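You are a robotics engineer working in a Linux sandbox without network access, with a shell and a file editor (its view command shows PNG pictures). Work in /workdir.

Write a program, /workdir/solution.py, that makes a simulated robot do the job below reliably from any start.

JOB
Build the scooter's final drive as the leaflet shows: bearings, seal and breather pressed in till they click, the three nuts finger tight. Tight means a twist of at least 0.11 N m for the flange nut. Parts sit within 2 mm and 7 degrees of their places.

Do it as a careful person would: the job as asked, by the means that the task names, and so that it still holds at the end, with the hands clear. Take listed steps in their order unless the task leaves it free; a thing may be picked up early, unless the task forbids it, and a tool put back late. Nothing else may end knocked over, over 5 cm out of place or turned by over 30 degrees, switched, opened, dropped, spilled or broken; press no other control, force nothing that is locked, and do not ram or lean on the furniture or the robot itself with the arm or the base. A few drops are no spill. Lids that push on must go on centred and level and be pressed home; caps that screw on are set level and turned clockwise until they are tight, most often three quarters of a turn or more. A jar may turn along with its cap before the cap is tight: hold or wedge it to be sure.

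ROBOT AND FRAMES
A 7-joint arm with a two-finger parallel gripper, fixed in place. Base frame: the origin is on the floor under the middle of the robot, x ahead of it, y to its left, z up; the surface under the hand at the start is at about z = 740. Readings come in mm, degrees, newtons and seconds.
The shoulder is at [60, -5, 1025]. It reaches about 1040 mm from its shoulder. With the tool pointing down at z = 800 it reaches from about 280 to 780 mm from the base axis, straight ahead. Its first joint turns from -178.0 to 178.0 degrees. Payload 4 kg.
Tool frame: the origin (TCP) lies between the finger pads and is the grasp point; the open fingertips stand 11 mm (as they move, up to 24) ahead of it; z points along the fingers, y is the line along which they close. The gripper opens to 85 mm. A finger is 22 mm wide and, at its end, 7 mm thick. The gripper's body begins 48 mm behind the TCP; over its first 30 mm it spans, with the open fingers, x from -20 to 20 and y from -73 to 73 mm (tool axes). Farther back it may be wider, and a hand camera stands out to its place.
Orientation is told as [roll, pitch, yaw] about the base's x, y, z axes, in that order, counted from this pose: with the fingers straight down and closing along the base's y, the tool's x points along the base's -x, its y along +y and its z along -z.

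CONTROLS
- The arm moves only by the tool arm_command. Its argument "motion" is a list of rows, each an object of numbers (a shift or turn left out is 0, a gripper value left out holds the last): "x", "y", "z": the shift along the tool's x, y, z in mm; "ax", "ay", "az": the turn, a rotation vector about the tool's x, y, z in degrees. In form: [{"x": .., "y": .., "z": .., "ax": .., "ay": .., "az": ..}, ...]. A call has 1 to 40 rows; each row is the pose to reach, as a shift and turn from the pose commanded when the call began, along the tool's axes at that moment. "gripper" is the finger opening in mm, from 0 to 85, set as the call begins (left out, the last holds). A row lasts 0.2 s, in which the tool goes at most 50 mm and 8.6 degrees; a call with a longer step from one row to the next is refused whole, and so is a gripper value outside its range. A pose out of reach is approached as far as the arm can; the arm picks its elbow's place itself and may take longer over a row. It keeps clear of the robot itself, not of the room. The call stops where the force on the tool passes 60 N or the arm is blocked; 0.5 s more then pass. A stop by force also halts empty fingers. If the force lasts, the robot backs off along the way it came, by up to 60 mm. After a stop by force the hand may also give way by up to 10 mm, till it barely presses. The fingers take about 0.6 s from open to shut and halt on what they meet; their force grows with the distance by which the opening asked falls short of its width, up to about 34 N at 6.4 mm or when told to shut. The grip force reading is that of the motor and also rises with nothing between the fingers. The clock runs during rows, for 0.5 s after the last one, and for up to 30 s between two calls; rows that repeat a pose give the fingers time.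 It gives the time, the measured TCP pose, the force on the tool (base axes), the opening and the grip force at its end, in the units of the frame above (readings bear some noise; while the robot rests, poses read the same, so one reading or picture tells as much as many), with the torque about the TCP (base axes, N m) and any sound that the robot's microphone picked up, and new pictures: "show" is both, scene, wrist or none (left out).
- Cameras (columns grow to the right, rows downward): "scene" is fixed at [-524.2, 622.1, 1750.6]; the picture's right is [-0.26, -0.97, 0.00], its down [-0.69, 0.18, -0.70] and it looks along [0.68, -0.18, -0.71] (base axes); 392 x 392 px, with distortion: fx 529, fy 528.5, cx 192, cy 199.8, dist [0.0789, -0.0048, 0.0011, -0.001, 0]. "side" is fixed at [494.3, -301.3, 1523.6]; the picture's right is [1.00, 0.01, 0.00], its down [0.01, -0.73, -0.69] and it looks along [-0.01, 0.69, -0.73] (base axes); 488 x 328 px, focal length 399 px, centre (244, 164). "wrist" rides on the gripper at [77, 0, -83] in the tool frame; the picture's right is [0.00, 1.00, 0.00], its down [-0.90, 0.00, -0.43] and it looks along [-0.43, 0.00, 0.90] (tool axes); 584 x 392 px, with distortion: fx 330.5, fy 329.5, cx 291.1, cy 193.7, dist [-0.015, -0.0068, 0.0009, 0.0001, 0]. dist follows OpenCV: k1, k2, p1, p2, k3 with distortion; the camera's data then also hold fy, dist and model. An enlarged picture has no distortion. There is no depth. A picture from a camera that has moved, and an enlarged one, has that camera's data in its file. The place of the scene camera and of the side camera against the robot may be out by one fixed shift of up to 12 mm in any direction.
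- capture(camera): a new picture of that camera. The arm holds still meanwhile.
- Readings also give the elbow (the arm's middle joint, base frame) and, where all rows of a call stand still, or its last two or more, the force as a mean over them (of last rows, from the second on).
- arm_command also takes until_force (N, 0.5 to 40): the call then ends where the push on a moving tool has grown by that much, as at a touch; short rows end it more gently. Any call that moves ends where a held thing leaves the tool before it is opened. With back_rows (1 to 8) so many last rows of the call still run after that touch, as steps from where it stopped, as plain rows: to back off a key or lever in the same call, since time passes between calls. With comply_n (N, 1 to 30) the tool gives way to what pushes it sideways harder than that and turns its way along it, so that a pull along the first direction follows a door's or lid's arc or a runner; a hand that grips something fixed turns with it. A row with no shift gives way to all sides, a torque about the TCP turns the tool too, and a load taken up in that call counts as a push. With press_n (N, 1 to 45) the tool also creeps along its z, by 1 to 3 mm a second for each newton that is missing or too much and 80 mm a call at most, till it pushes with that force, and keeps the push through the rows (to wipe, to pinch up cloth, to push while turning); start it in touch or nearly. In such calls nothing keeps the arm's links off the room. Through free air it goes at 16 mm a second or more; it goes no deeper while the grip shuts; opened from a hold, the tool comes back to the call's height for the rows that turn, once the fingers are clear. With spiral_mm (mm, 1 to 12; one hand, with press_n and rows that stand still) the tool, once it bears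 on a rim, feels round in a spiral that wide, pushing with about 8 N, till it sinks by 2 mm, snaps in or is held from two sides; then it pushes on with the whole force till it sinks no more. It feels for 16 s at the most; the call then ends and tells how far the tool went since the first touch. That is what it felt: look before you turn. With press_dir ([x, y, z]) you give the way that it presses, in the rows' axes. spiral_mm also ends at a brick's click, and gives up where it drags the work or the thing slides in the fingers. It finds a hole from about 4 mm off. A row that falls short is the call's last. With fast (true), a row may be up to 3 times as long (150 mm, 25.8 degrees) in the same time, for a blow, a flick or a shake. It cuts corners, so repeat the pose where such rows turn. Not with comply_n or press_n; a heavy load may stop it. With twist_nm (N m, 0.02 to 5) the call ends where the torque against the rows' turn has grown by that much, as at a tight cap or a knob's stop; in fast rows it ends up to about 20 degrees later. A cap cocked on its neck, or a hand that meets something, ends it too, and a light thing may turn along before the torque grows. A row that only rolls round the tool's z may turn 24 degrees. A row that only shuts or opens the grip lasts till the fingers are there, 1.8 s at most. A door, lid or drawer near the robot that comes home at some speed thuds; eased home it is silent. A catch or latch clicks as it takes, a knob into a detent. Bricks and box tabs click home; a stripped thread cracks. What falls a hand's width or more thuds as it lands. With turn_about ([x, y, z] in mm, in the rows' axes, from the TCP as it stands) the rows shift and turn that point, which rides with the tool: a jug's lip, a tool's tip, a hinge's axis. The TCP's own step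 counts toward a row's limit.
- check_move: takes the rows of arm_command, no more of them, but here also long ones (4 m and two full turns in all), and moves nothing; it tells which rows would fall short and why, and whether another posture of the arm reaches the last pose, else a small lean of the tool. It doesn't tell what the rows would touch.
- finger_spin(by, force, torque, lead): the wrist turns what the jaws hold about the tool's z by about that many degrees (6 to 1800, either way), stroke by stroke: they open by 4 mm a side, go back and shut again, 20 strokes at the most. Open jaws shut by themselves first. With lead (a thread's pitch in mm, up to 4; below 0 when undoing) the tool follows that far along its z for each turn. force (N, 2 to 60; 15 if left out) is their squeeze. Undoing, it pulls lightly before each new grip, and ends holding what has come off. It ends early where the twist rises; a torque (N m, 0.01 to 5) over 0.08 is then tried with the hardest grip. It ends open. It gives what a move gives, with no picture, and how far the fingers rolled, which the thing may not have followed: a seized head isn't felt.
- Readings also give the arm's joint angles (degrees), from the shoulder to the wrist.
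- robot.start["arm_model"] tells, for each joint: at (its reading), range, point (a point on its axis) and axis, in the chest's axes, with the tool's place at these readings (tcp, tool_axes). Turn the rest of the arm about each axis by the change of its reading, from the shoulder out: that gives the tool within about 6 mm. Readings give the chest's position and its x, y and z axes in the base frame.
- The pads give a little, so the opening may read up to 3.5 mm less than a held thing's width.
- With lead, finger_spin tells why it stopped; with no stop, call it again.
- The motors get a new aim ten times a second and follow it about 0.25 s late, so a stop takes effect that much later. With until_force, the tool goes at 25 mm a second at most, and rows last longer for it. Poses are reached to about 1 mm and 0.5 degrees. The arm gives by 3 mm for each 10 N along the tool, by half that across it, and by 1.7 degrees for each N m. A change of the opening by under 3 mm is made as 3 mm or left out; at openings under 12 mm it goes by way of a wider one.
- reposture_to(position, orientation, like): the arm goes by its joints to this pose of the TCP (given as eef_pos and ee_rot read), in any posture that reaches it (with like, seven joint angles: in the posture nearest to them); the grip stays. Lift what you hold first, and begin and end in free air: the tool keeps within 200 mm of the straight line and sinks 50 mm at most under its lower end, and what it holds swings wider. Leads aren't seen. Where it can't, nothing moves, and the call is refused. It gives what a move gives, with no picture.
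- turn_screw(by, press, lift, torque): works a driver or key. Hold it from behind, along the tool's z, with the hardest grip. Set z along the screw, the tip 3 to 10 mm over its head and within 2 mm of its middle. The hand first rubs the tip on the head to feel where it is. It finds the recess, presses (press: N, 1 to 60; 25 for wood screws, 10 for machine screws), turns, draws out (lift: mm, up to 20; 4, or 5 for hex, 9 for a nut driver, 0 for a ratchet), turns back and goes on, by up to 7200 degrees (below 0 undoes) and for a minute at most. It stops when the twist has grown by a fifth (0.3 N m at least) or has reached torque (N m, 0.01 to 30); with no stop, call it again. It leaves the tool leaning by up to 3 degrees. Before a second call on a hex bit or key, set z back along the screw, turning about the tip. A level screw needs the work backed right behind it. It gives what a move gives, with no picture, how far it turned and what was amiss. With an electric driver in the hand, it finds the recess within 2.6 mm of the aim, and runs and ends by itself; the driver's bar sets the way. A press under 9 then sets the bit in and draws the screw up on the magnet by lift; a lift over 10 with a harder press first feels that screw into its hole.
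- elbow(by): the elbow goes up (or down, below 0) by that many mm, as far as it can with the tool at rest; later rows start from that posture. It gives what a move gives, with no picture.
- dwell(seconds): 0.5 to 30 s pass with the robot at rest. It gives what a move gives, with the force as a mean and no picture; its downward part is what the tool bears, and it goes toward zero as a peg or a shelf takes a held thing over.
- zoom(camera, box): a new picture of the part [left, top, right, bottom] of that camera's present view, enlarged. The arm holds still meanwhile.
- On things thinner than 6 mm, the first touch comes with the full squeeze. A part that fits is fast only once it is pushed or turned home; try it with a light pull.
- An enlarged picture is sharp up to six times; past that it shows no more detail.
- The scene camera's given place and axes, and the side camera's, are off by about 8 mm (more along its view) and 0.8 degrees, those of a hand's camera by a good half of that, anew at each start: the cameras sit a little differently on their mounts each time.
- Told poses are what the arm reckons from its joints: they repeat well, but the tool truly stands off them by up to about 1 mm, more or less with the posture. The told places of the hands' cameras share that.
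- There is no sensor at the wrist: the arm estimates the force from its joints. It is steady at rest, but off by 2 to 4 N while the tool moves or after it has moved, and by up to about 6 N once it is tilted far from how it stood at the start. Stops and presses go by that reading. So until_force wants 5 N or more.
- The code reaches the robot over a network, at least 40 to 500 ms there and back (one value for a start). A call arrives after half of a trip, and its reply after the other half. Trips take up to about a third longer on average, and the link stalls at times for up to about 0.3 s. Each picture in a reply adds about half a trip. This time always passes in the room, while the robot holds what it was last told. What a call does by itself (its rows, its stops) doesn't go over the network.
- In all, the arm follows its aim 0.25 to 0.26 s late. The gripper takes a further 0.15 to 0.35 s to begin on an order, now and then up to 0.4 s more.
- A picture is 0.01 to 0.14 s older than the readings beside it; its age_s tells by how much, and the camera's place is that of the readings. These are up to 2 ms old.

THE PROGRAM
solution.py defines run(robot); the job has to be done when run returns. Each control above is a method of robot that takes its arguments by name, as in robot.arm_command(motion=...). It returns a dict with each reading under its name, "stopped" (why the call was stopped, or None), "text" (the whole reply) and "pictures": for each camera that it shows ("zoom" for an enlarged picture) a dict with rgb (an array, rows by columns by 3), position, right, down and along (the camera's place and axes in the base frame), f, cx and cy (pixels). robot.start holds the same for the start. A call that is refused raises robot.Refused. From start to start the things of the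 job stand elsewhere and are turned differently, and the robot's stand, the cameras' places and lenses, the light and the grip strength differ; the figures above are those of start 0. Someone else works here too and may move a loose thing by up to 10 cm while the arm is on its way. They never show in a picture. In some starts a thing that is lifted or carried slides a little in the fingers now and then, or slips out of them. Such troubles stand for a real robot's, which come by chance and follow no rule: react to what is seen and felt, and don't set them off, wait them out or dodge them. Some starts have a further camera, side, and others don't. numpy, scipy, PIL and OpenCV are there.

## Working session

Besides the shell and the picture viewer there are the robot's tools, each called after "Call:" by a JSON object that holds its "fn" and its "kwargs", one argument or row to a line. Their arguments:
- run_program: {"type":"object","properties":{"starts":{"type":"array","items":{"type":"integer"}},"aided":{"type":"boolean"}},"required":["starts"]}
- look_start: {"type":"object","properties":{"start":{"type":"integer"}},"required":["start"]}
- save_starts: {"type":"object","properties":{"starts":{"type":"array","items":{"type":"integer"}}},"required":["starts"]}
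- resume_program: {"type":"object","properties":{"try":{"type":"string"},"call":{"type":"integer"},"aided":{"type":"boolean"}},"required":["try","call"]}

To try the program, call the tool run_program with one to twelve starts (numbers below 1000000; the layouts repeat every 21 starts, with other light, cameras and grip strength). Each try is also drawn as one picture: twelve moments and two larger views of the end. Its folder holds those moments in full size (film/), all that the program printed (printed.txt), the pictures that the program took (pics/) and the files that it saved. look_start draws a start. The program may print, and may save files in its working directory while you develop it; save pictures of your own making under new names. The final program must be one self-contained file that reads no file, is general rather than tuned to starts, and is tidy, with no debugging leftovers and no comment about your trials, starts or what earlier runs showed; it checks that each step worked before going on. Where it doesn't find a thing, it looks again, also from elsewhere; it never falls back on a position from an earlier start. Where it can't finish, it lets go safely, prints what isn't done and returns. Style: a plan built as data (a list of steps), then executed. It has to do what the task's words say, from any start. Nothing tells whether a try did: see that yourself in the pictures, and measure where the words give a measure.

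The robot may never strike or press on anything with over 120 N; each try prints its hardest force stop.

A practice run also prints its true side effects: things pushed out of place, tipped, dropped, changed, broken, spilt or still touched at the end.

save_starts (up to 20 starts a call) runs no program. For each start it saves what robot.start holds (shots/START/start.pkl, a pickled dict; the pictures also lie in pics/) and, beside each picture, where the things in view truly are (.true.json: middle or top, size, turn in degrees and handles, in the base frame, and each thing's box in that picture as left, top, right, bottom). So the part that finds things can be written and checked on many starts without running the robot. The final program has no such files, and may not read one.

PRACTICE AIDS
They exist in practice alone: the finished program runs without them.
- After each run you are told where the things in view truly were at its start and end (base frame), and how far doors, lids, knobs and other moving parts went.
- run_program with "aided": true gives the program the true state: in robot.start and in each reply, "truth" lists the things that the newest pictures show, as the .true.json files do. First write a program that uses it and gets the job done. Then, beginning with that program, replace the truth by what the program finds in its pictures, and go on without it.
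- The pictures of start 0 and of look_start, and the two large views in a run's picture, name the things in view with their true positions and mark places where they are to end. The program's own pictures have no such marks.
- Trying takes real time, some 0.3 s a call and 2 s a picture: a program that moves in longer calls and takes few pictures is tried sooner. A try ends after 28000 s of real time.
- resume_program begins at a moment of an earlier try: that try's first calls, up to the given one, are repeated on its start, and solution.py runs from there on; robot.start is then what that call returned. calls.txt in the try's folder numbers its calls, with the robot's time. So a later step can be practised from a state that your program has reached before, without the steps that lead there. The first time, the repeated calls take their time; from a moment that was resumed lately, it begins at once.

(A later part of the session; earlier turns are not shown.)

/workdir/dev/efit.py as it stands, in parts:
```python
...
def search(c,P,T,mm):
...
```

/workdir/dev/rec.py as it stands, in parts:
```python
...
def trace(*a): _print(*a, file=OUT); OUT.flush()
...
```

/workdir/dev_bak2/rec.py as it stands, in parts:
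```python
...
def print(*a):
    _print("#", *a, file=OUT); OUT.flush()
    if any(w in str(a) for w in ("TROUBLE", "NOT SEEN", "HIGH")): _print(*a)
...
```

```bash
cd /workdir; sed -n 380,740p dev/vision.py
```

```text
    @property
    def eye(self):
        return self.camera[:3, 3]

    def project(self, points):
        local = (points - self.eye) @ self.camera[:3, :3]
        return local[..., :2] / np.maximum(local[..., 2:], 1) * self.focal + self.centre

    def scale(self, point):
        """Pixels per mm at a point."""
        return self.focal / max((point - self.eye) @ self.camera[:3, 2], 1)

    def field(self, blur):
        blur = max(0.8, round(blur * 2) / 2)
        if blur not in self.fields:
            self.fields[blur] = edge_field(self.image, blur)
        return self.fields[blur]

    def shows(self, points):
        """Which points are in the picture, and behind neither the fingers nor the known solids."""
        pixels = self.project(points)
        clear = ((pixels > 3) & (pixels < np.array(self.image.shape[1::-1]) - 4)).all(1)
        to_hand = inv(self.hand)
        local = apply(to_hand, points)
        sight = apply(to_hand, self.eye) - local + 1e-9
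        for box in self.fingers:
            crossings = (box[:, None] - local) / sight
            enter, leave = crossings.min(0).max(1), crossings.max(0).min(1)
            clear &= (enter > leave) | (leave < 0)
        return clear & ~blocked(points, self.eye, self.solids)

    def ground(self, z, pitch):
        """Corner and size, in cells of that pitch, of the patch of a level plane that is in view."""
        corners = np.array([(0, 0), (0, 1), (1, 0), (1, 1)]) * self.image.shape[1::-1]
        rays = np.column_stack([(corners - self.centre) / self.focal, np.ones(4)]) @ self.camera[:3, :3].T
        spots = self.eye[:2] + np.clip(rays[:, :2] / -rays[:, 2:] * (self.eye[2] - z), -330, 330)
        return spots.min(0), tuple(int(n) for n in np.ptp(spots, axis=0) / pitch + 1)

    def plan(self, z, origin, size, pitch):
        """The two channels of the edge field as seen from straight above the plane at height z."""
        lens = np.array([[self.focal, 0, self.centre[0]], [0, self.focal, self.centre[1]], [0, 0, 1]])
        cells = np.column_stack([pitch * np.eye(3)[:, :2], np.array([*origin, z]) - self.eye])
        free = np.full(self.image.shape[:2], 255, np.uint8)
        for box in self.fingers:
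            corners = np.stack(np.meshgrid(*box.T), -1).reshape(-1, 3)
            cv2.fillConvexPoly(free, cv2.convexHull(self.project(apply(self.hand, corners)).astype(np.int32)), 0)
        blur = 0.35 * pitch * self.focal / (self.eye[2] - z)
        image, free = (cv2.warpPerspective(layer, lens @ self.camera[:3, :3].T @ cells, size,
                                           flags=cv2.INTER_LINEAR | cv2.WARP_INVERSE_MAP)
                       for layer in (cv2.GaussianBlur(self.image, (0, 0), blur), free))
        return cv2.split(edge_field(image, 0.7) * (cv2.erode(free, np.ones((5, 5))) > 250)[..., None])

    def has_colour(self, shape, pose):
        """Whether the shape's patch shows in its colour."""
        patch = apply(pose, shape.patch)
        around = apply(pose, ring(shape.radius + 6, 0)[:, :3])
        seen = [points[self.shows(points)] for points in (patch, around)]
        if min(map(len, seen)) < 4:
            return False
        inside, outside = (np.median(sample(self.smooth, self.project(points)[None])[0], 0) for points in seen)
        return tinted(inside, shape.colour)[0] and (shape.colour != "steel" or inside[0] > 1.1 * outside[0])

    def share(self, shape, pose):
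        """How much of the shape's outline is in view."""
        return self.shows(shape.outline(pose, self.eye)[0]).mean()

    def outline(self, shape, pose):
        points, tangents = shape.outline(pose, self.eye)
        shown = self.shows(points)
        return points[shown], tangents[shown]

    def match(self, shape, pose, shifts=np.zeros((1, 3)), blur=0.3, most=1000):
        """How well the shape's edges lie on the picture's, from 0 to 1, for each shift of it."""
        points, tangents = self.outline(shape, pose)
        if len(points) < 12:
            return np.zeros(len(shifts))
        every = len(points) // most + 1
        points, tangents = points[::every], tangents[::every]
        wanted = doubled(self.project(points + 0.1 * tangents) - self.project(points))
        field = self.field(blur * self.scale(pose[:3, 3]))
        return (sample(field, self.project(points + shifts[:, None])) * wanted).sum(2).mean(1)

    def edge_gaps(self, shape, pose, reach):
        """Outline points, their normals across the line of sight, and the way to the nearest edge."""
        points, tangents = self.outline(shape, pose)
        if len(points) < 12:
            return np.zeros((0, 3)), np.zeros((0, 3)), np.zeros(0)
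        normals = unit(np.cross(tangents, points - self.eye))
        step = 0.5 / self.scale(points.mean(0))
        reach = max(reach, 4 * step)
        ways = np.arange(-reach - 2 * step, reach + 2.5 * step, step)
        across = points[:, None] + normals[:, None] * ways[:, None]
        profile = sum(sample(self.smooth, self.project(across + tangents[:, None] * step * k))
                      for k in (-2, 0, 2)) / 3
        slope, ways = norm(profile[:, 2:] - profile[:, :-2], axis=2), ways[2:-2]
        before, here, after = slope[:, :-2], slope[:, 1:-1], slope[:, 2:]
        worth = np.minimum(here, 14) * np.exp(-(ways / reach) ** 2) * (here >= before) * (here > after)
        best = np.arange(len(points)), worth.argmax(1)
        bend = np.minimum(before[best] - 2 * here[best] + after[best], -1e-6)
        gaps = ways[best[1]] + step * 0.5 * (before[best] - after[best]) / bend
        found = worth[best] > 1.5
        return points[found], normals[found], gaps[found]


def scan(view, shape, pose, reach, turn=0.0, axes=np.eye(3)[:2], step=0.5):
    """The best match of the shape within reach (mm, along two axes) and turn (degrees) of a pose."""
    step = max(step, reach / 24)
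    ticks = np.arange(-round(reach / step), round(reach / step) + 1) * step
    shifts = np.stack(np.meshgrid(ticks, ticks), -1).reshape(-1, 2) @ axes
    turn, notch = min(turn, shape.period / 2), np.degrees(1.3 * step / shape.radius)
    best = (-1.0, pose)
    for angle in np.linspace(-turn, turn, 2 * int(np.ceil(turn / notch)) + 1):
        turned = pose @ pose_of(yaw=angle)
        scores = view.match(shape, turned, shifts, 0.6 * step, 250)
        if scores.max() > best[0]:
            best = scores.max(), shifted(turned, shifts[scores.argmax()])
    return best[1]


def best_of(views, shape, poses, blur=0.3):
    return max(poses, key=lambda pose: sum(view.match(shape, pose, blur=blur)[0] for view in views))


def leverage(points, normals, pivot):
    """How far each point goes along its normal for a shift and a turn (degrees) about the pivot."""
    return np.hstack([normals, np.radians(np.cross(points - pivot, normals))])


def robust_step(rows, gaps, reach, drift, spread):
    """The step that closes the gaps, outliers aside, while drift + step stays within spread."""
    hold = (0.6 / np.maximum(spread, 1e-4)) ** 2
    step = np.zeros(len(spread))
    for _ in range(8):
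        weights = 1 / (1 + ((gaps - rows @ step) / max(reach / 4, 0.1)) ** 2)
        step = np.linalg.solve(rows.T @ (rows * weights[:, None]) + np.diag(hold),
                               rows.T @ (weights * gaps) - hold * drift)
    return step


def fit(views, shape, pose, spread, axes=np.eye(3), reaches=(1.2, 0.8, 0.5, 0.4)):
    """Draw the shape onto the pictures' edges; spread is how far each of six ways may give."""
    frame, drift = np.kron(np.eye(2), axes), np.zeros(6)
    for reach in reaches:
        points, normals, gaps = (np.concatenate(parts) for parts in
                                 zip(*(view.edge_gaps(shape, pose, reach) for view in views)))
        step = robust_step(leverage(points, normals, pose[:3, 3]) @ frame, gaps, reach, drift,
                           np.array(spread, float))
        pose, drift = nudged(pose, frame @ step), drift + step
    return pose


def calibrate(views, pose):
    """The camera's true pose on its mount, and the case's pose, from several views of the case."""
    shape, correction, drift = SHAPES["case"], np.eye(4), np.zeros(12)
    spread = np.array([20, 20, 0.5, 0, 0, 10, 5, 5, 5, 1, 1, 1], float)
    seen = []
    for view in views:
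        starts = [scan(view, shape, shifted(pose, rise * UP), 18, 2, step=1) for rise in range(-18, 19, 6)]
        seen.append(best_of([view], shape, [fit([view], shape, start, (9, 9, 9, 1, 1, 5), reaches=(3, 2, 1, 0.6))
                                            for start in starts]))
    for reach in (None, None, 0.8, 0.5, 0.4):
        rows, gaps = [], []
        for view, alone in zip(views, seen):
            if reach is None:
                view.camera = view.told
                points, normals, gap = view.edge_gaps(shape, alone, 0.6)
                on_edge = points + normals * gap[:, None]
                carry = view.told @ correction @ inv(view.told)
                points, normals = apply(pose @ inv(alone), points), normals @ carry[:3, :3].T
                gap = ((apply(carry, on_edge) - points) * normals).sum(1)
            view.camera = view.told @ correction
            if reach is not None:
                points, normals, gap = view.edge_gaps(shape, pose, reach)
            rows.append(np.hstack([leverage(points, normals, pose[:3, 3]),
                                   -leverage(points, normals, view.eye) @ np.kron(np.eye(2), view.told[:3, :3])]))
            gaps.append(gap)
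        step = robust_step(np.vstack(rows), np.concatenate(gaps), reach or 6, drift, spread)
        pose, correction, drift = nudged(pose, step[:6]), nudged(correction, step[6:]), drift + step
    for view in views:
        view.camera = view.told @ correction
    return correction, pose


def peaks(view, shape, floor, count, taken=()):
    """The poses, anywhere in the picture but on taken ground, at which the shape's top edges fit best."""
    pitch, least_share = (2.5, 0.2) if shape.radius > 50 else (1.0, 0.1)
    origin, size = view.ground(floor, pitch)
    points, tangents = shape.outline(np.eye(4), 1e5 * UP)
    levels = np.round(points[:, 2] / 4)
    layers = [levels == level for level in np.unique(levels)
              if (level or shape.height < 3) and (levels == level).mean() > least_share]
    total = np.sum(layers)
    fields = [view.plan(floor + round(points[layer, 2].mean()), origin, size, pitch) for layer in layers]
    half = int(norm(points[np.any(layers, 0), :2], axis=1).max() / pitch) + 2
    turns = int(np.ceil(np.radians(shape.period) * half / 2.5)) or 1
    best, best_yaw = np.zeros(size[::-1], np.float32), np.zeros(size[::-1])
    for yaw in np.arange(turns) * shape.period / turns:
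        turn, score = pose_of(yaw=yaw), 0
        for layer, field in zip(layers, fields):
            kernel = np.zeros((2 * half + 1, 2 * half + 1, 2), np.float32)
            columns, rows = np.round(apply(turn, points[layer])[:, :2] / pitch + half).astype(int).T
            np.add.at(kernel, (rows, columns), doubled(apply(turn, tangents[layer])[:, :2]) / total)
            score = score + sum(cv2.filter2D(field[k], -1, kernel[..., k], borderType=cv2.BORDER_CONSTANT)
                                for k in (0, 1))
        best_yaw[score > best] = yaw
        best = np.maximum(best, score)
    for x, y, _, radius, _, _ in taken:
        cell = (np.array([x, y]) - origin) / pitch
        cv2.circle(best, (int(cell[0]), int(cell[1])), int((radius + 4) / pitch), 0, -1)
    found, top = [], best.max()
    for _ in range(count):
        _, score, _, (column, row) = cv2.minMaxLoc(best)
        if score < max(0.2, 0.5 * top):
            break
        found.append(pose_of((*(origin + pitch * np.array([column, row])), floor), best_yaw[row, column]))
        cv2.circle(best, (column, row), 8, 0, -1)
    return found


def detect(views, shape, floors, count, taken):
    """Up to count poses of the shape, standing on one of the floors, on which the pictures agree."""
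    tried, found = [], []
    for view in views:
        hits = [pose for pose in peaks(view, shape, floors[0], 12, taken) if view.has_colour(shape, pose)]
        for pose in hits[:count + 1]:
            if any(norm(pose[:2, 3] - other[:2, 3]) < 6 for other in tried):
                continue
            pose = scan(view, shape, pose, 2 + shape.radius / 12, 4, step=0.7 + shape.radius / 150)
            pose = fit([view], shape, pose, (2, 2, 0, 0, 0, 3), reaches=(1.5, 1))
            witnesses = [other for other in views if other.share(shape, pose) > 0.6]
            if not witnesses or np.mean([other.has_colour(shape, pose) for other in witnesses]) < 0.5:
                continue
            sight = view.eye - apply(pose, shape.height * UP)
            choices = [fit(witnesses, shape, shifted(pose, sight / sight[2] * (floor - pose[2, 3])),
                           (2, 2, 0, 0, 0, 3), reaches=(1.5, 1)) for floor in floors]
            scores = [np.mean([other.match(shape, choice)[0] for other in witnesses]) for choice in choices]
            found.append((max(scores), choices[int(np.argmax(scores))]))
            if max(scores) > 0.6:
                tried.append(pose)
    kept = []
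    for score, pose in sorted(found, key=lambda entry: -entry[0]):
        if score > 0.55 * shape.usual and all(norm(pose[:2, 3] - other[:2, 3]) > 15 for other in kept):
            kept.append(pose)
    return kept[:count]


def attitudes(shape, step=18):
    """Poses about the shape's middle that point its axis evenly in all directions."""
    return [pose_of(yaw=yaw, pitch=tilt) @ pose_of(-shape.middle)
            for tilt in range(0, 91 if shape.two_faced else 181, step)
            for yaw in np.linspace(0, 360, max(1, round(360 / step * np.sin(np.radians(tilt)))), endpoint=False)]


def balanced(view, points, tangents):
    """What edge_field should read along an outline, weighted so that no one direction outweighs the rest."""
    steps = view.project(points + 0.1 * tangents) - view.project(points)
    wanted, lengths = doubled(steps), norm(steps, axis=1)
    weights = lengths / (np.maximum(wanted @ wanted.T, 0) ** 2 @ lengths + 1e-9)
    return wanted * (weights / max(weights.sum(), 1e-9))[:, None]


def vote(views, shape, centre, half):
    """Scores and poses of the best coarse matches of the shape, turned any way, in the box centre +- half."""
    pitch, turns = shape.size / 9, attitudes(shape)
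    grid = np.stack(np.meshgrid(*(np.arange(-side, side + pitch, pitch) for side in half * (1, 1, 0.7))), -1)
    places = centre + grid.reshape(-1, grid.shape[2], 3) / (1, 1, 0.7)
    scenes = []
    for view in views:
        shrink = 1 / (pitch * view.scale(centre))
        pixels = view.project(places) * shrink
        corner = pixels.min((0, 1)) - 14
        image = cv2.warpAffine(cv2.GaussianBlur(view.image, (0, 0), 0.4 / shrink),
                               np.column_stack([shrink * np.eye(2), -corner]),
                               tuple(int(side) for side in pixels.max((0, 1)) - corner + 14),
                               borderMode=cv2.BORDER_REPLICATE)
        scenes.append((view, shrink, cv2.split(edge_field(image, 0.7)), (pixels - corner).astype(np.float32)))
    best, which = np.zeros(places.shape[:2], np.float32), np.zeros(places.shape[:2], int)
    for index, turn in enumerate(turns):
        score = 0
        for view, shrink, field, pixels in scenes:
            points, tangents = shape.outline(shifted(turn, centre), view.eye)
            cells = np.clip(np.round((view.project(points) - view.project(centre)) * shrink), -13, 13).astype(int) + 13
            kernel = np.zeros((27, 27, 2), np.float32)
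            np.add.at(kernel, (cells[:, 1], cells[:, 0]), balanced(view, points, tangents) / len(views))
            score = score + sample(sum(cv2.filter2D(field[k], -1, kernel[..., k]) for k in (0, 1)), pixels)
        which[score > best] = index
        best = np.maximum(best, score)
    best, which, places, found = best.ravel(), which.ravel(), places.reshape(-1, 3), []
    for _ in range(15):
        top = best.argmax()
        found.append((best[top], shifted(turns[which[top]], places[top])))
        best[norm(places - places[top], axis=1) < 0.4 * shape.size] = 0
    return found


def evidence(views, shape, pose):
    """The balanced match in all pictures together; hidden edges count a little against it."""
    score = shown = 0.0
    for view in views:
        points, tangents = shape.outline(pose, view.eye)
        wanted = balanced(view, points, tangents) * view.shows(points)[:, None]
        score += (sample(view.field(0.4 * view.scale(pose[:3, 3])), view.project(points)[None])[0] * wanted).sum()
        shown += norm(wanted, axis=1).sum()
    return score / (0.75 * shown + 0.25 * len(views))


def sharpen(views, shape, pose):
    """The pose close to a rough one in which the shape fits the pictures best."""
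    shifts = np.stack(np.meshgrid(*[np.linspace(-0.1, 0.1, 7) * shape.size] * 3), -1).reshape(-1, 3)
    options = []
    for variant in shape.variants:
        scores = sum(view.match(shape, pose @ variant, shifts, shape.size / 40, 200) for view in views)
        options.append((scores.max(), shifted(pose @ variant, shifts[scores.argmax()])))
    options.sort(key=lambda option: -option[0])
    return best_of(views, shape, [fit(views, shape, start, (4, 4, 4, 12, 12, 12), reaches=(2, 1.5, 1, 0.7, 0.5))
                                  for _, start in options[:4]], 0.4)


def is_plausible(views, shape, pose, floor, solids):
    """Whether a part could lie so: over the floor, outside the solids, and where its colour shows."""
    core = apply(pose, shape.patch)
    off = norm(core[:, None, :2] - solids[:, :2], axis=2)
    within = (off > solids[:, 2]) & (off < solids[:, 3]) & (core[:, 2:] > solids[:, 4]) & (core[:, 2:] < solids[:, 5])
    if within.any(1).mean() > 0.25 or apply(pose, shape.skin)[:, 2].min() < floor - 0.3 * shape.size:
        return False
    colours = np.vstack([sample(view.smooth, view.project(core)[None])[0][view.shows(core)] for view in views])
    return len(colours) > len(core) and tinted(colours, shape.colour).mean() > 0.15


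def find_tumbled(views, shape, point, floor, solids):
    """The likeliest poses of a part that lies near the point, any way up, on the floor or on the solids."""
    guesses = []
    for x in point[0] + np.array([-80, 0, 80]):
        for y in point[1] + np.array([-80, 0, 80]):
            near = norm(solids[:, :2] - (x, y), axis=1) < 60 + solids[:, 3]
            highest = min(solids[near, 5].max(initial=floor), floor + 75) + shape.size
            for z in np.arange(floor + 22, highest + 22, 44):
                guesses += vote(views, shape.rough, np.array([x, y, z]), np.array([40, 40, 22]))
    poses = [pose for _, pose in sorted(guesses, key=lambda guess: -guess[0])
             if is_plausible(views, shape.rough, pose, floor, solids)]
    for count in (20, 6, 4):
        tried, poses = [sharpen(views, shape, pose) for pose in poses[:count]], []
        for pose in sorted(tried, key=lambda pose: -evidence(views, shape, pose)):
            if (all(norm(apply(pose, shape.middle) - apply(other, shape.middle)) > 3 for other in poses)
                    and is_plausible(views, shape, pose, floor, solids)):
                poses.append(pose)
    return poses


def levelled(shape, pose):
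    """The same attitude, told with the y axis level and a two-faced part the right way up."""
    x, y, z = pose[:3, 2] * (np.copysign(1, pose[2, 2]) if shape.two_faced else 1)
    angles = np.degrees([np.arctan2(y, x), np.arctan2(np.hypot(x, y), z)])
    return pose_of(apply(pose, shape.middle), *angles) @ pose_of(-shape.middle)
```

```bash
cd /workdir; cat dev/rec.py dev/x3.py dev/build.py dev/rs.py dev/ev.py dev/show.py dev/z1.py dev/t19.py; ls runs | tail -15
```

```text
# ======== development recorder
import time; T0 = time.time()
import pickle, base64, zlib, traceback
np.set_printoptions(precision=2, suppress=True, linewidth=170)
LOG = []; PICS = []; OUT = open("trace.txt", "w"); NCALL = [CFG.get("call", 0)]
_print = print
def trace(*a): _print(*a, file=OUT); OUT.flush()
class Spy:
    def __init__(s, r): s.r = r; s.start = r.start; s.Refused = r.Refused
    def __getattr__(s, n):
        def f(**kw):
            r = getattr(s.r, n)(**kw); NCALL[0] += 1
            o = {k: (np.round(v, 2).tolist() if k != "show" and k != "camera" else v) for k, v in kw.items() if k not in ("motion", "press_dir")}
            if n == "zoom":
                s.truth = r.get("truth"); trace(NCALL[0], "zoom pic", len(PICS))
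            elif "eef_pos" in r:
                extra = [l for l in r["text"].split("\n") if l.split(":")[0] not in ("time_s", "eef_pos", "ee_rot", "contact_force", "torque", "opening", "gripper_force", "joint angles", "elbow", "chest position", "chest axes", "mean force", "stops so far", "joints allow a turn about the tool's z of")]
                trace(NCALL[0], "%ds" % (time.time() - T0), n[:3], len(kw.get("motion", [])), o, "t", r["time_s"], r["eef_pos"], r["ee_rot"], "F", r["contact_force"], "w", r["opening"], r["gripper_force"], "e", int(r["elbow"][2]), r["torque"][2] if n[:3] == "fin" else "", "|".join(extra).replace("the force on the tool changed by as much as was asked; the commanded pose now lies on the row's line, as far along as the tool got", "FORCE"))
            return r
        return f
_vinit = View.__init__
def vinit(s, picture, opening, correction):
    _vinit(s, picture, opening, correction); s.idx = len(PICS)
    PICS.append(dict(picture, rgb=cv2.imencode(".webp", np.asarray(picture["rgb"]), [cv2.IMWRITE_WEBP_QUALITY, 101])[1], opening=opening, correction=correction, truth=getattr(SPY[0], "__dict__", {}).get("truth")))
View.__init__ = vinit
_fit = fit
def fit(views, shape, pose, *a, **k):
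    out = _fit(views, shape, pose, *a, **k)
    kind = ([n for n, x in SHAPES.items() if x is shape] + [None])[0]
    if not QUIET[0]:
        LOG.append(dict(views=[v.idx for v in views], kind=kind, start=pose, pose=out, solids=views[-1].solids))
        trace("   fit", kind, [v.idx for v in views], out[:3, 3], "d", out[:3, 3] - pose[:3, 3], "yaw %.1f tilt %.1f" % (yaw_of(out), tilt_of(out)), "q %.2f" % views[-1].match(shape, out)[0])
    return out
QUIET = [False]; SPY = [None]
KIND = {'gear case on its stand':'case','dark countershaft':'countershaft','long output shaft':'output shaft','golden input shaft':'input shaft','large final gear':'large gear','smaller counter gear':'small gear','bronze collar':'collar','countershaft washer':'washer','case dowel':'dowel','green case gasket':'gasket','gear case cover':'cover','ball bearing':'bearing','flange nut':'nut','oil seal':'seal','red breather cap':'breather'}
def state(job):
    d = {k: v for k, v in job.__dict__.items() if k not in ("robot", "arm", "loose", "built", "held", "placed")}
    return dict(d=d, loose=[(p.kind, p.pose) for p in job.loose], built={k: (p.kind, p.pose) for k, p in job.built.items()}, cor=job.arm.correction, call=NCALL[0])
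def hook(cls, name, quiet=False, tell=None):
    old = getattr(cls, name)
    def new(s, *a, **k):
        q = QUIET[0]; QUIET[0] = q or quiet; t = time.process_time()
        try: out = old(s, *a, **k)
        finally: QUIET[0] = q
        if tell: trace("#", name, tell(s, a, out), "cpu %.0f" % (time.process_time() - t) if quiet else "")
        return out
    setattr(cls, name, new)
hook(Job, "take_stock", True, lambda s, a, o: [(p.kind, np.round(p.point).tolist()) for p in s.loose if p.kind == NOW[0].kind])
hook(Job, "lower", tell=lambda s, a, o: round(o, 1))
hook(Job, "gauge", tell=lambda s, a, o: (round(o, 1), s.arm.clicked))
hook(Job, "sight_stud", tell=lambda s, a, o: s.offset)
def truth_of(kind):
    return [(t["centre"], t["tilt"]) for t in getattr(SPY[0], "__dict__", {}).get("truth") or [] if KIND.get(t["name"]) == kind]
def told(sh, P): return np.round(apply(P, sh.middle), 1).tolist(), round(tilt_of(levelled(sh, P)))
_find = find_tumbled; CASES = []
def find_tumbled(views, shape, point, floor, solids):
    t = time.process_time(); R = _find(views, shape, point, floor, solids)
    CASES.append(dict(views=[v.idx for v in views], kind=NOW[0].kind, point=point, floor=floor, solids=solids, found=R))
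    trace("# tumbled", len(CASES) - 1, CASES[-1]["views"], "cpu %.0f" % (time.process_time() - t), [(round(float(evidence(views, shape, P)), 2), *told(shape, P)) for P in R[:3]], "truth", truth_of(NOW[0].kind))
    return R
_evidence = evidence
def evidence(views, shape, pose):
    q = _evidence(views, shape, pose)
    if views[0].idx > views[-1].idx: trace("# close", [v.idx for v in views], round(q, 2), *told(shape, pose))
    return q
hook(Job, "find_fallen", True, lambda s, a, o: None if o is None else (told(TUMBLED[a[0]], o), "case", np.round(apply(inv(s.case) @ o, TUMBLED[a[0]].middle)).tolist()))
hook(Job, "plan_cross_grasp", True, lambda s, a, o: (polar(o[0]).round(), o[1], "room %.1f" % clearance(o[0], o[1] + 9, s.obstacles(o[0][:3, 3], 220)), "low %.1f" % (lowest(o[0], o[1] + 9) - s.floor)))
hook(Job, "plan_setting_down", True, lambda s, a, o: (polar(o).round(), "tilt", round(tilt_of(o @ a[1]))))
NOW = [PLAN[0]]; S = {}; FULL = list(PLAN)
def tinit(s, text):
    Exception.__init__(s, text); trace("# TROUBLE", text); _print(FULL.index(NOW[0]), text[:60])
Trouble.__init__ = tinit
_ready, _do, _run = Job.get_ready, Job.do, run
def ready(job):
    if "state" in CFG:
        st = pickle.loads(zlib.decompress(base64.b64decode(CFG["state"]))); job.__dict__.update(st["d"]); job.arm.correction = st["cor"]
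        job.loose = [Part(*p) for p in st["loose"]]; job.built = {k: Part(*p) for k, p in st["built"].items()}
    else:
        QUIET[0] = True; _ready(job); QUIET[0] = False
        trace("stock", len(job.loose), job.leaflet is not None, job.arm.correction[:3, 3], job.case[:3, 3])
def do(job, step):
    k = FULL.index(step)
    if k in CFG["steps"]:
        NOW[0] = step; S[k] = state(job); trace("=== step", k, step.name, "from call", NCALL[0]); _do(job, step); S[k + 1] = state(job)
Job.get_ready, Job.do = ready, do
def run(robot):
    robot = SPY[0] = Spy(robot)
    try: _run(robot)
    except Exception as e: trace(traceback.format_exc()); _print("CRASH", repr(e)[:150])
    finally: pickle.dump(dict(cases=CASES, log=LOG, pics=PICS, states=S), open("log.pkl", "wb"))

# ---- deliberate drops
RNG = np.random.default_rng(int(abs(hash(tuple(CFG["steps"])))) % 1000)
DROPS = {2: 1, 5: 1, 6: 2, 8: 1, 14: 1, 17: 2, 18: 1}
Job.screw = lambda s, step, height: None
_place = Job.place
def _drop(s, step):
    k = FULL.index(step); rng = np.random.default_rng(int(abs(s.case[0, 3]) * 1000) + 17 * k + DROPS.get(k, 0))
    if DROPS.get(k, 0) == 0: return _place(s, step)
    DROPS[k] -= 1; share = rng.uniform(0.3, 1.0)
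    spot = share * apply(s.case, step.place) + (1 - share) * s.taken_from[:3, 3] + rng.normal(0, 10, 3)
    lean = rng.choice([0, 0, 25, 60]) if "gear" not in step.kind else rng.choice([0, 50, 80, 80])
    goal = from_polar(bearing_of(spot), min(range_of(spot), 620), s.floor + CLEAR + (s.under if lean == 0 else 50), rng.choice([-90, 90]), lean)
    s.lean_over(goal); s.arm.fingers(GRIPS[step.kind].width + 25)
    trace("# DROP", step.kind, lean, np.round(apply(inv(s.case), spot)))
    raise Trouble("dropped")
Job.place = _drop
_do2 = Job.do
def _go(s, step):
    try: _do2(s, step)
    except (Trouble, KeyError) as e:
        trace("# FAILED", step.name, e); _print("FAILED", step.name); s.held = s.placed = s.lost_near = None; s.get_clear()
Job.do = _go
"""build.py 'steps' [run_dir|-] [extra.py] : development build"""
import sys,pickle,base64,zlib
cfg=dict(steps=list(eval(sys.argv[1])))
if len(sys.argv)>2 and sys.argv[2]!='-':
    st=pickle.load(open(sys.argv[2]+'/log.pkl','rb'))['states'][cfg['steps'][0]]
    cfg['state']=base64.b64encode(zlib.compress(pickle.dumps(st))).decode();cfg['call']=st['call'];print('resume at call',st['call'])
src='from dataclasses import dataclass\n'+''.join(open(f'/workdir/dev/{n}.py').read() for n in('vision','arm','job'))
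open('/workdir/dev/lib.py','w').write(src)
open('/workdir/solution.py','w').write(src+f'\nCFG={cfg!r}\n'+open('/workdir/dev/rec.py').read()+(open(sys.argv[3]).read() if len(sys.argv)>3 else ''))
"""compact recovery summary: rs.py run_dirs ; one line per loss"""
import sys,re
for d in sys.argv[1:]:
    print('==',d);out=[];step=None
    def flush():
        global out
        if out:
            o=[];[o.append(x) for x in out if not(o and x in o[-4:] and len(o)>8)]
            print(step,' '.join(o)[:520])
        out=[]
    for l in open(d+'/trace.txt'):
        l=l.replace('np.float64','').replace('array','')
        if l.startswith('=== step'): flush();step=l.split()[2]
        elif l.startswith('# DROP') or 'slipped' in l and 'TROUBLE' in l: flush();out.append('DROP' if 'DROP' in l else 'SLIP')
        elif l.startswith('# tumbled'):
            m=re.match(r'# tumbled (\d+) \[.*?(\d+)\] cpu \d+ (.*) truth (.*)',l);c=eval(m[3]);t=eval(m[4])
            if c and t:
                e=min((sum((a-b)**2 for a,b in zip(c[0][1],x[0]))**.5,x[1]) for x in t);out.append(f'#{m[1]}p{m[2]}:{c[0][0]}'+(f'/t{e[1]}' if e[0]<5 else '!'))
            else: out.append(f'#{m[1]}:-' if t else f'#{m[1]}:n')
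        elif l.startswith('# close'): out.append('c'+l.split(']')[1].split()[0])
        elif l.startswith('# find_fallen (('): out.append('@'+l.split("'case', ")[1].split(')')[0].replace('.0','').replace(' ',''))
        elif l.startswith('# plan_cross'): out.append('G'+re.search(r'room ([\d.]+)',l)[1])
        elif 'TROUBLE' in l and 'dropped' not in l and out: out.append('<'+l.split('TROUBLE')[1].strip()[4:22]+'>')
        elif 'FAILED' in l: out.append('FAILED')
    flush()
"""ev.py run_dir pattern before after : trace lines round events"""
import sys,re
L=open(sys.argv[1]+'/trace.txt').read().split('\n');b,a=int(sys.argv[3]),int(sys.argv[4]);last=-1
def short(l):
    l=re.sub(r"^(\d+) \d+s ",r"\1 ",l);l=l.replace("'until_force'","uf").replace("'gripper'","g").replace("; the commanded pose is now the measured one","").replace("stopped in row","STOP")
    l=re.sub(r" t [\d.]+ "," ",l);l=re.sub(r"(\d+\.\d)\d+",r"\1",l);return re.sub(r" +"," ",l)[:200]
for i,l in enumerate(L):
    if re.search(sys.argv[2],l):
        if max(i-b,last+1)>last+1: print('...')
        for k in range(max(i-b,last+1),min(i+a+1,len(L))):
            last=k
            if 'zoom pic' in L[k]: continue
            same=lambda j:0<=j<len(L) and L[j].startswith('   fit') and L[j].split(']')[0]==L[k].split(']')[0]
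            if same(k-1) and (same(k+1) or same(k-2)): continue
            print(short(L[k]))
"""show.py run_dir 'pic indices' cols [width] [crop]: pictures with the last fits drawn"""
from tools import *
from lib import *
def load(d):
    D=pickle.load(open(d+'/log.pkl','rb'))
    for p in D['pics']: p['rgb']=cv2.imdecode(p['rgb'],1)
    return D
def view(D,i):
    p=D['pics'][i];return View(p,p['opening'],p['correction'])
if __name__=='__main__':
    D=load(sys.argv[1]);n=len(D['pics']);idx=[i%n for i in eval(sys.argv[2]) if i<n];ims=[]
    for i in idx:
        v=view(D,i);last={}
        for e in D['log']:
            if i==e['views'][-1]: last[e['kind']]=e
        im=v.image.astype(np.uint8).copy()
        for k,e in last.items():
            v.solids=e['solids']
            for u,w in v.project(v.outline(SHAPES[k],e['pose'])[0]): cv2.circle(im,(int(round(u*16)),int(round(w*16))),12,(255,0,255) if k!='case' else (0,255,0),-1,cv2.LINE_AA,4)
        ims.append(im)
    mont(ims,int(sys.argv[3]),'pics/t.png',int(sys.argv[4]) if len(sys.argv)>4 else None,idx)
from show import *
def crop(d,i,pt,half,size=600,items=None):
    D=d if isinstance(d,dict) else load(d);v=view(D,i);last={}
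    for e in D['log']:
        if i==e['views'][-1]: last[e['kind']]=e
    c=v.project(np.array(pt,float));h=half*v.scale(np.array(pt,float));k=size/2/h
    M=np.array([[k,0,size/2-c[0]*k],[0,k,size/2-c[1]*k]]);im=cv2.warpAffine(v.image.astype(np.uint8),M,(size,size),flags=cv2.INTER_CUBIC)
    for kind,e in last.items():
        v.solids=e['solids']
        for u,w in v.project(v.outline(SHAPES[kind],e['pose'])[0])@M[:,:2].T+M[:,2]: cv2.circle(im,(int(u*16),int(w*16)),22,(255,0,255),-1,cv2.LINE_AA,4)
    for P in items or []:
        for u,w in v.project(P)@M[:,:2].T+M[:,2]: cv2.circle(im,(int(u*16),int(w*16)),22,(0,255,0),-1,cv2.LINE_AA,4)
    return im
if __name__=='__main__':
    ims=[]
    for r,i,st in (('015',3,0),('015',4,0),('013',19,0),('015',10,1),('015',11,1),('015',18,2)):
        D=load(f'runs/{r}_start1');P=[e for e in D['log'] if e['views']==[i] and e['kind']=='cover'][-1]['pose']
        ims.append(crop(D,i,apply(P,(*STUDS[st],56)),28,items=[apply(P,ring(3,56.5,STUDS[st])[:,:3])]))
    mont(ims,3,'pics/t.png')
"""offline test of the tumbled search"""
from z1 import *
import time
def case_of(d,k,idx,show=True):
    D=load(d) if isinstance(d,str) else d;st=D['states'][k];case=st['d']['case'];kind=PLAN[k].kind
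    V=[view(D,i) for i in idx]
    known=[Part('case',case)]+[Part(a,case@b) for a,b in st['built'].values()]
    loose=[Part(a,b) for a,b in st['loose']];mine=[p for p in loose if p.kind==kind]
    loose.remove(max(mine,key=lambda p:range_of(p.point)));sol=solids_of(known+loose)
    for v in V:v.solids=sol
    pt=(V[0].hand[:3,3]+V[1].hand[:3,3])/2;pt=pt+25*heading(bearing_of(pt));t=time.time()
    sh=TUMBLED[kind];R=find_tumbled(V,sh,pt,case[2,3],sol)
    print(kind,'%.0fs'%(time.time()-t),[(round(float(evidence(V,sh,P)),2),apply(P,sh.middle).round().astype(int).tolist(),round(tilt_of(levelled(sh,P)))) for P in R[:7]])
    D2=dict(D,log=[])
    return [crop(D2,i,apply(R[0],sh.middle),sh.size*1.8,250,[v.outline(sh,R[0])[0]]) for i,v in zip(idx,V)] if R else []
if __name__=='__main__':
    ims=case_of('runs/019_start35',5,range(53,58))
    import re
    for s,k in ((34,17),(36,1),(34,6)):
        t=open(f'runs/019_start{s}/trace.txt').read();t=t[t.index(f'=== step {k} '):];n=int(re.search(r'# seek (\d+)',t)[1])
        ims+=case_of(f'runs/019_start{s}',k,range(n-5,n))
    ims+=case_of('runs/017_start31',17,[141,142])
    mont(ims,5,'pics/t.png')
020_start1
020_start2
020_start3
021_start0
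021_start1
021_start2
021_start3
022_start10
022_start11
022_start4
022_start5
022_start6
022_start7
022_start8
022_start9
```

```bash
cd /workdir; grep -n "out of reach" runs/0{19,2*}_start*/trace.txt | cut -c1-40 | awk -F: '{print $1}' | uniq -c; grep -n "out of reach" runs/022_start7/trace.txt | head -8 | cut -c1-420; grep -h "out of reach" runs/0*/trace.txt | sed 's/.*\(row [0-9]*.*out of reach.*\)/\1/' | sed 's/[0-9.]\+/N/g' | cut -c1-300| sort | uniq -c | sort -rn | head
```

```text
      3 runs/019_start33/trace.txt
      3 runs/019_start34/trace.txt
      3 runs/019_start36/trace.txt
      3 runs/019_start39/trace.txt
      3 runs/019_start42/trace.txt
      3 runs/019_start44/trace.txt
      3 runs/022_start10/trace.txt
     93 runs/022_start7/trace.txt
642:425 1561s arm 12 {} t 967.0 [462.7, -331.6, 930.5] [0.1, 0.0, 93.1] F [0.3, -0.5, -1.6] w 85.2 0.2 e 1100  out of reach, approached as far as the arm can: row 3 (row 3: joint 6, 7 at its end (1 is at the shoulder); short by 2.0 mm and 10.0 degrees)
654:435 1638s arm 20 {} t 1008.4 [589.3, -415.4, 931.0] [0.2, 0.2, 126.4] F [-0.5, -1.6, -0.4] w 85.2 0.0 e 1145  out of reach, approached as far as the arm can: row 18 (row 18: joint 7 at its end (1 is at the shoulder); short by 1.0 mm and 4.0 degrees)
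667:447 1660s arm 12 {} t 1028.4 [463.1, -331.5, 930.6] [0.1, -0.2, 93.2] F [-0.1, -0.1, -1.1] w 85.2 0.0 e 1101  out of reach, approached as far as the arm can: row 3 (row 3: joint 6, 7 at its end (1 is at the shoulder); short by 3.0 mm and 10.0 degrees)
679:457 1731s arm 20 {} t 1070.3 [588.3, -414.9, 931.6] [0.3, 0.2, 126.5] F [-0.2, -0.3, -1.8] w 85.2 0.1 e 1144  out of reach, approached as far as the arm can: row 18 (row 18: joint 7 at its end (1 is at the shoulder); short by 1.0 mm and 4.0 degrees)
692:469 1751s arm 12 {} t 1090.1 [462.7, -331.5, 931.4] [-0.1, 0.4, 92.9] F [0.1, -1.2, 0.0] w 85.2 0.1 e 1099  out of reach, approached as far as the arm can: row 3 (row 3: joint 6, 7 at its end (1 is at the shoulder); short by 2.0 mm and 10.0 degrees)
695:471 1790s arm 10 {} t 1114.0 [462.5, -330.8, 930.7] [-0.1, 0.4, 92.5] F [1.1, -0.3, -0.4] w 85.2 0.1 e 1100  out of reach, approached as far as the arm can: row 1 (row 1: joint 6, 7 at its end (1 is at the shoulder); short by 6.0 mm and 8.0 degrees)
706:479 1807s arm 7 {} t 1130.5 [486.3, -357.2, 904.4] [-15.6, -28.8, 130.2] F [-0.8, -1.6, -2.1] w 68.4 0.1 e 1185  out of reach, approached as far as the arm can: row 5 (row 5: joint 6, 7 at its end (1 is at the shoulder); short by 7.0 mm and 5.0 degrees)
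707:480 1808s arm 6 {'until_force': 7} t 1133.1 [488.9, -358.2, 857.8] [-17.1, -31.2, 129.7] F [-0.3, -0.9, 0.9] w 68.4 0.0 e 1149  out of reach, approached as far as the arm can: row 2 (row 2: joint 6, 7 at its end (1 is at the shoulder); short by 23.0 mm and 2.0 degrees)
     10 N Ns arm N {} t N [N, -N, N] [N, N, N] F [-N, -N, -N] w N N e N  out of reach, approached as far as the arm can: row N (row N: joint N at its end (N is at the shoulder); short by N mm and N degrees)
      8 N Ns arm N {} t N [N, -N, N] [-N, N, N] F [-N, -N, -N] w N N e N  out of reach, approached as far as the arm can: row N (row N: joint N, N at its end (N is at the shoulder); short by N mm and N degrees)
      5 N Ns arm N {} t N [N, -N, N] [N, N, N] F [-N, -N, -N] w N N e N  out of reach, approached as far as the arm can: row N (row N: joint N, N at its end (N is at the shoulder); short by N mm and N degrees)
      4 N Ns elb N {'by': N} t N [N, N, N] [-N, -N, -N] F [N, -N, -N] w N N e N  out of reach, approached as far as the arm can: row N
      4 N Ns arm N {} t N [N, N, N] [N, -N, N] F [-N, -N, -N] w N N e N  out of reach, approached as far as the arm can: row N (row N: joint N at its end (N is at the shoulder); short by N mm and N degrees)
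      4 N Ns arm N {} t N [N, -N, N] [-N, N, N] F [N, -N, -N] w N N e N  out of reach, approached as far as the arm can: row N (row N: joint N, N at its end (N is at the shoulder); short by N mm and N degrees)
      3 N Ns arm N {} t N [N, N, N] [N, N, N] F [-N, -N, -N] w N N e N  out of reach, approached as far as the arm can: row N (row N: joint N, N at its end (N is at the shoulder); short by N mm and N degrees)
      3 N Ns arm N {} t N [N, N, N] [N, -N, -N] F [N, -N, -N] w N N e N  out of reach, approached as far as the arm can: row N (row N: joint N, N at its end (N is at the shoulder); short by N mm and N degrees)
      3 N Ns arm N {} t N [N, N, N] [-N, N, N] F [-N, -N, -N] w N N e N  out of reach, approached as far as the arm can: row N (row N: joint N, N at its end (N is at the shoulder); short by N mm and N degrees)
      3 N Ns arm N {} t N [N, -N, N] [N, N, N] F [N, -N, -N] w N N e N  out of reach, approached as far as the arm can: row N (row N: joint N, N at its end (N is at the shoulder); short by N mm and N degrees)
```

```bash
cd /workdir; python3 - <<'E'
import re
for s in (4,5,6,7,8,9,10,11):
    out=[];step=None;es=[]
    for l in open(f'runs/022_start{s}/trace.txt'):
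        if l.startswith('=== step'):
            if es: out.append(f'{step}:{min(es)}-{max(es)}')
            step=l.split()[2];es=[]
        m=re.search(r' e (\d+) ',l)
        if m: es.append(int(m[1]))
    out.append(f'{step}:{min(es)}-{max(es)}');print(s,' '.join(out))
for s in (33,34,36,39,42,44):
    es=[int(m[1]) for m in re.finditer(r' e (\d+) ',open(f'runs/019_start{s}/trace.txt').read())]
    if es: print(s,min(es),max(es))
E
sed -n 425,450p runs/022_start7/calls.txt | cut -c1-200; ls runs/022_start7
```

```text
4 None:1317-1444 0:1170-1372 1:1191-1338 2:1222-1423 3:1297-1354 4:1282-1347 5:1303-1438 6:1106-1443 7:1202-1371 8:1123-1431 13:1270-1332 14:1177-1413 17:1267-1434 18:1279-1431
5 None:1323-1444 0:1176-1371 1:1185-1354 2:1229-1413 3:1301-1356 4:1285-1331 5:1252-1437 6:1177-1411 7:1243-1392 8:1263-1432 13:1288-1356 14:1206-1433 17:1115-1437 18:1200-1445
6 None:1325-1444 0:1179-1363 1:1208-1342 2:1216-1429 3:1319-1375 4:1314-1360 5:1319-1444 6:1173-1415 7:1323-1384 8:1123-1433 13:1287-1414 14:1182-1414 17:1262-1435 18:1268-1425
7 None:1308-1444 0:1166-1374 1:1192-1339 2:1211-1421 3:1296-1353 4:1285-1351 5:1133-1436 6:1153-1403 7:1250-1336 8:950-1420 13:1056-1320 14:976-1300 17:1067-1316 18:1049-1346
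8 None:1330-1443 0:1174-1387 1:1200-1353 2:1204-1430 3:1301-1357 4:1290-1381 5:1035-1446 6:1185-1442 7:1217-1301 8:1169-1419 13:1241-1347 14:1157-1376 17:1059-1441 18:1305-1435
9 None:1243-1444 0:1169-1321 1:1186-1295 2:1242-1433 3:1235-1305 4:1219-1283 5:1217-1413 6:1134-1400 7:1219-1287 8:1079-1403 13:1203-1295 14:1171-1401 17:1148-1402 18:1099-1421
10 None:1334-1444 0:1179-1369 1:1244-1350 2:1182-1435 3:1326-1381 4:1326-1372 5:1312-1445 6:1175-1394 7:1315-1425 8:1194-1443 13:1242-1356 14:1094-1394 17:1179-1427 18:1273-1433
11 None:1329-1444 0:1241-1360 1:1270-1362 2:1263-1411 3:1327-1380 4:1326-1373 5:1110-1413 6:1094-1344 7:1188-1268 8:855-1439 13:1246-1349 14:1161-1397 17:1138-1437 18:1192-1433
33 1170 1444
34 1144 1444
36 1168 1444
39 1169 1444
42 1171 1444
44 1181 1444
425 967.0 s arm_command
426 967.1 s zoom
427 995.3 s arm_command
428 995.5 s zoom
429 997.1 s arm_command
430 997.3 s zoom
431 999.2 s arm_command
432 999.4 s zoom
433 1003.7 s arm_command
434 1003.9 s zoom
435 1008.4 s arm_command
436 1009.9 s dwell
437 1011.0 s arm_command
438 1013.1 s arm_command
439 1013.4 s zoom
440 1014.9 s arm_command
441 1015.3 s zoom
442 1017.2 s arm_command
443 1017.4 s zoom
444 1021.8 s arm_command
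445 1022.0 s zoom
446 1027.0 s arm_command
447 1028.4 s arm_command
448 1028.6 s zoom
449 1056.8 s arm_command
450 1057.2 s zoom
calls.txt
film
film.png
log.pkl
pics
printed.txt
solution.py
trace.txt
```

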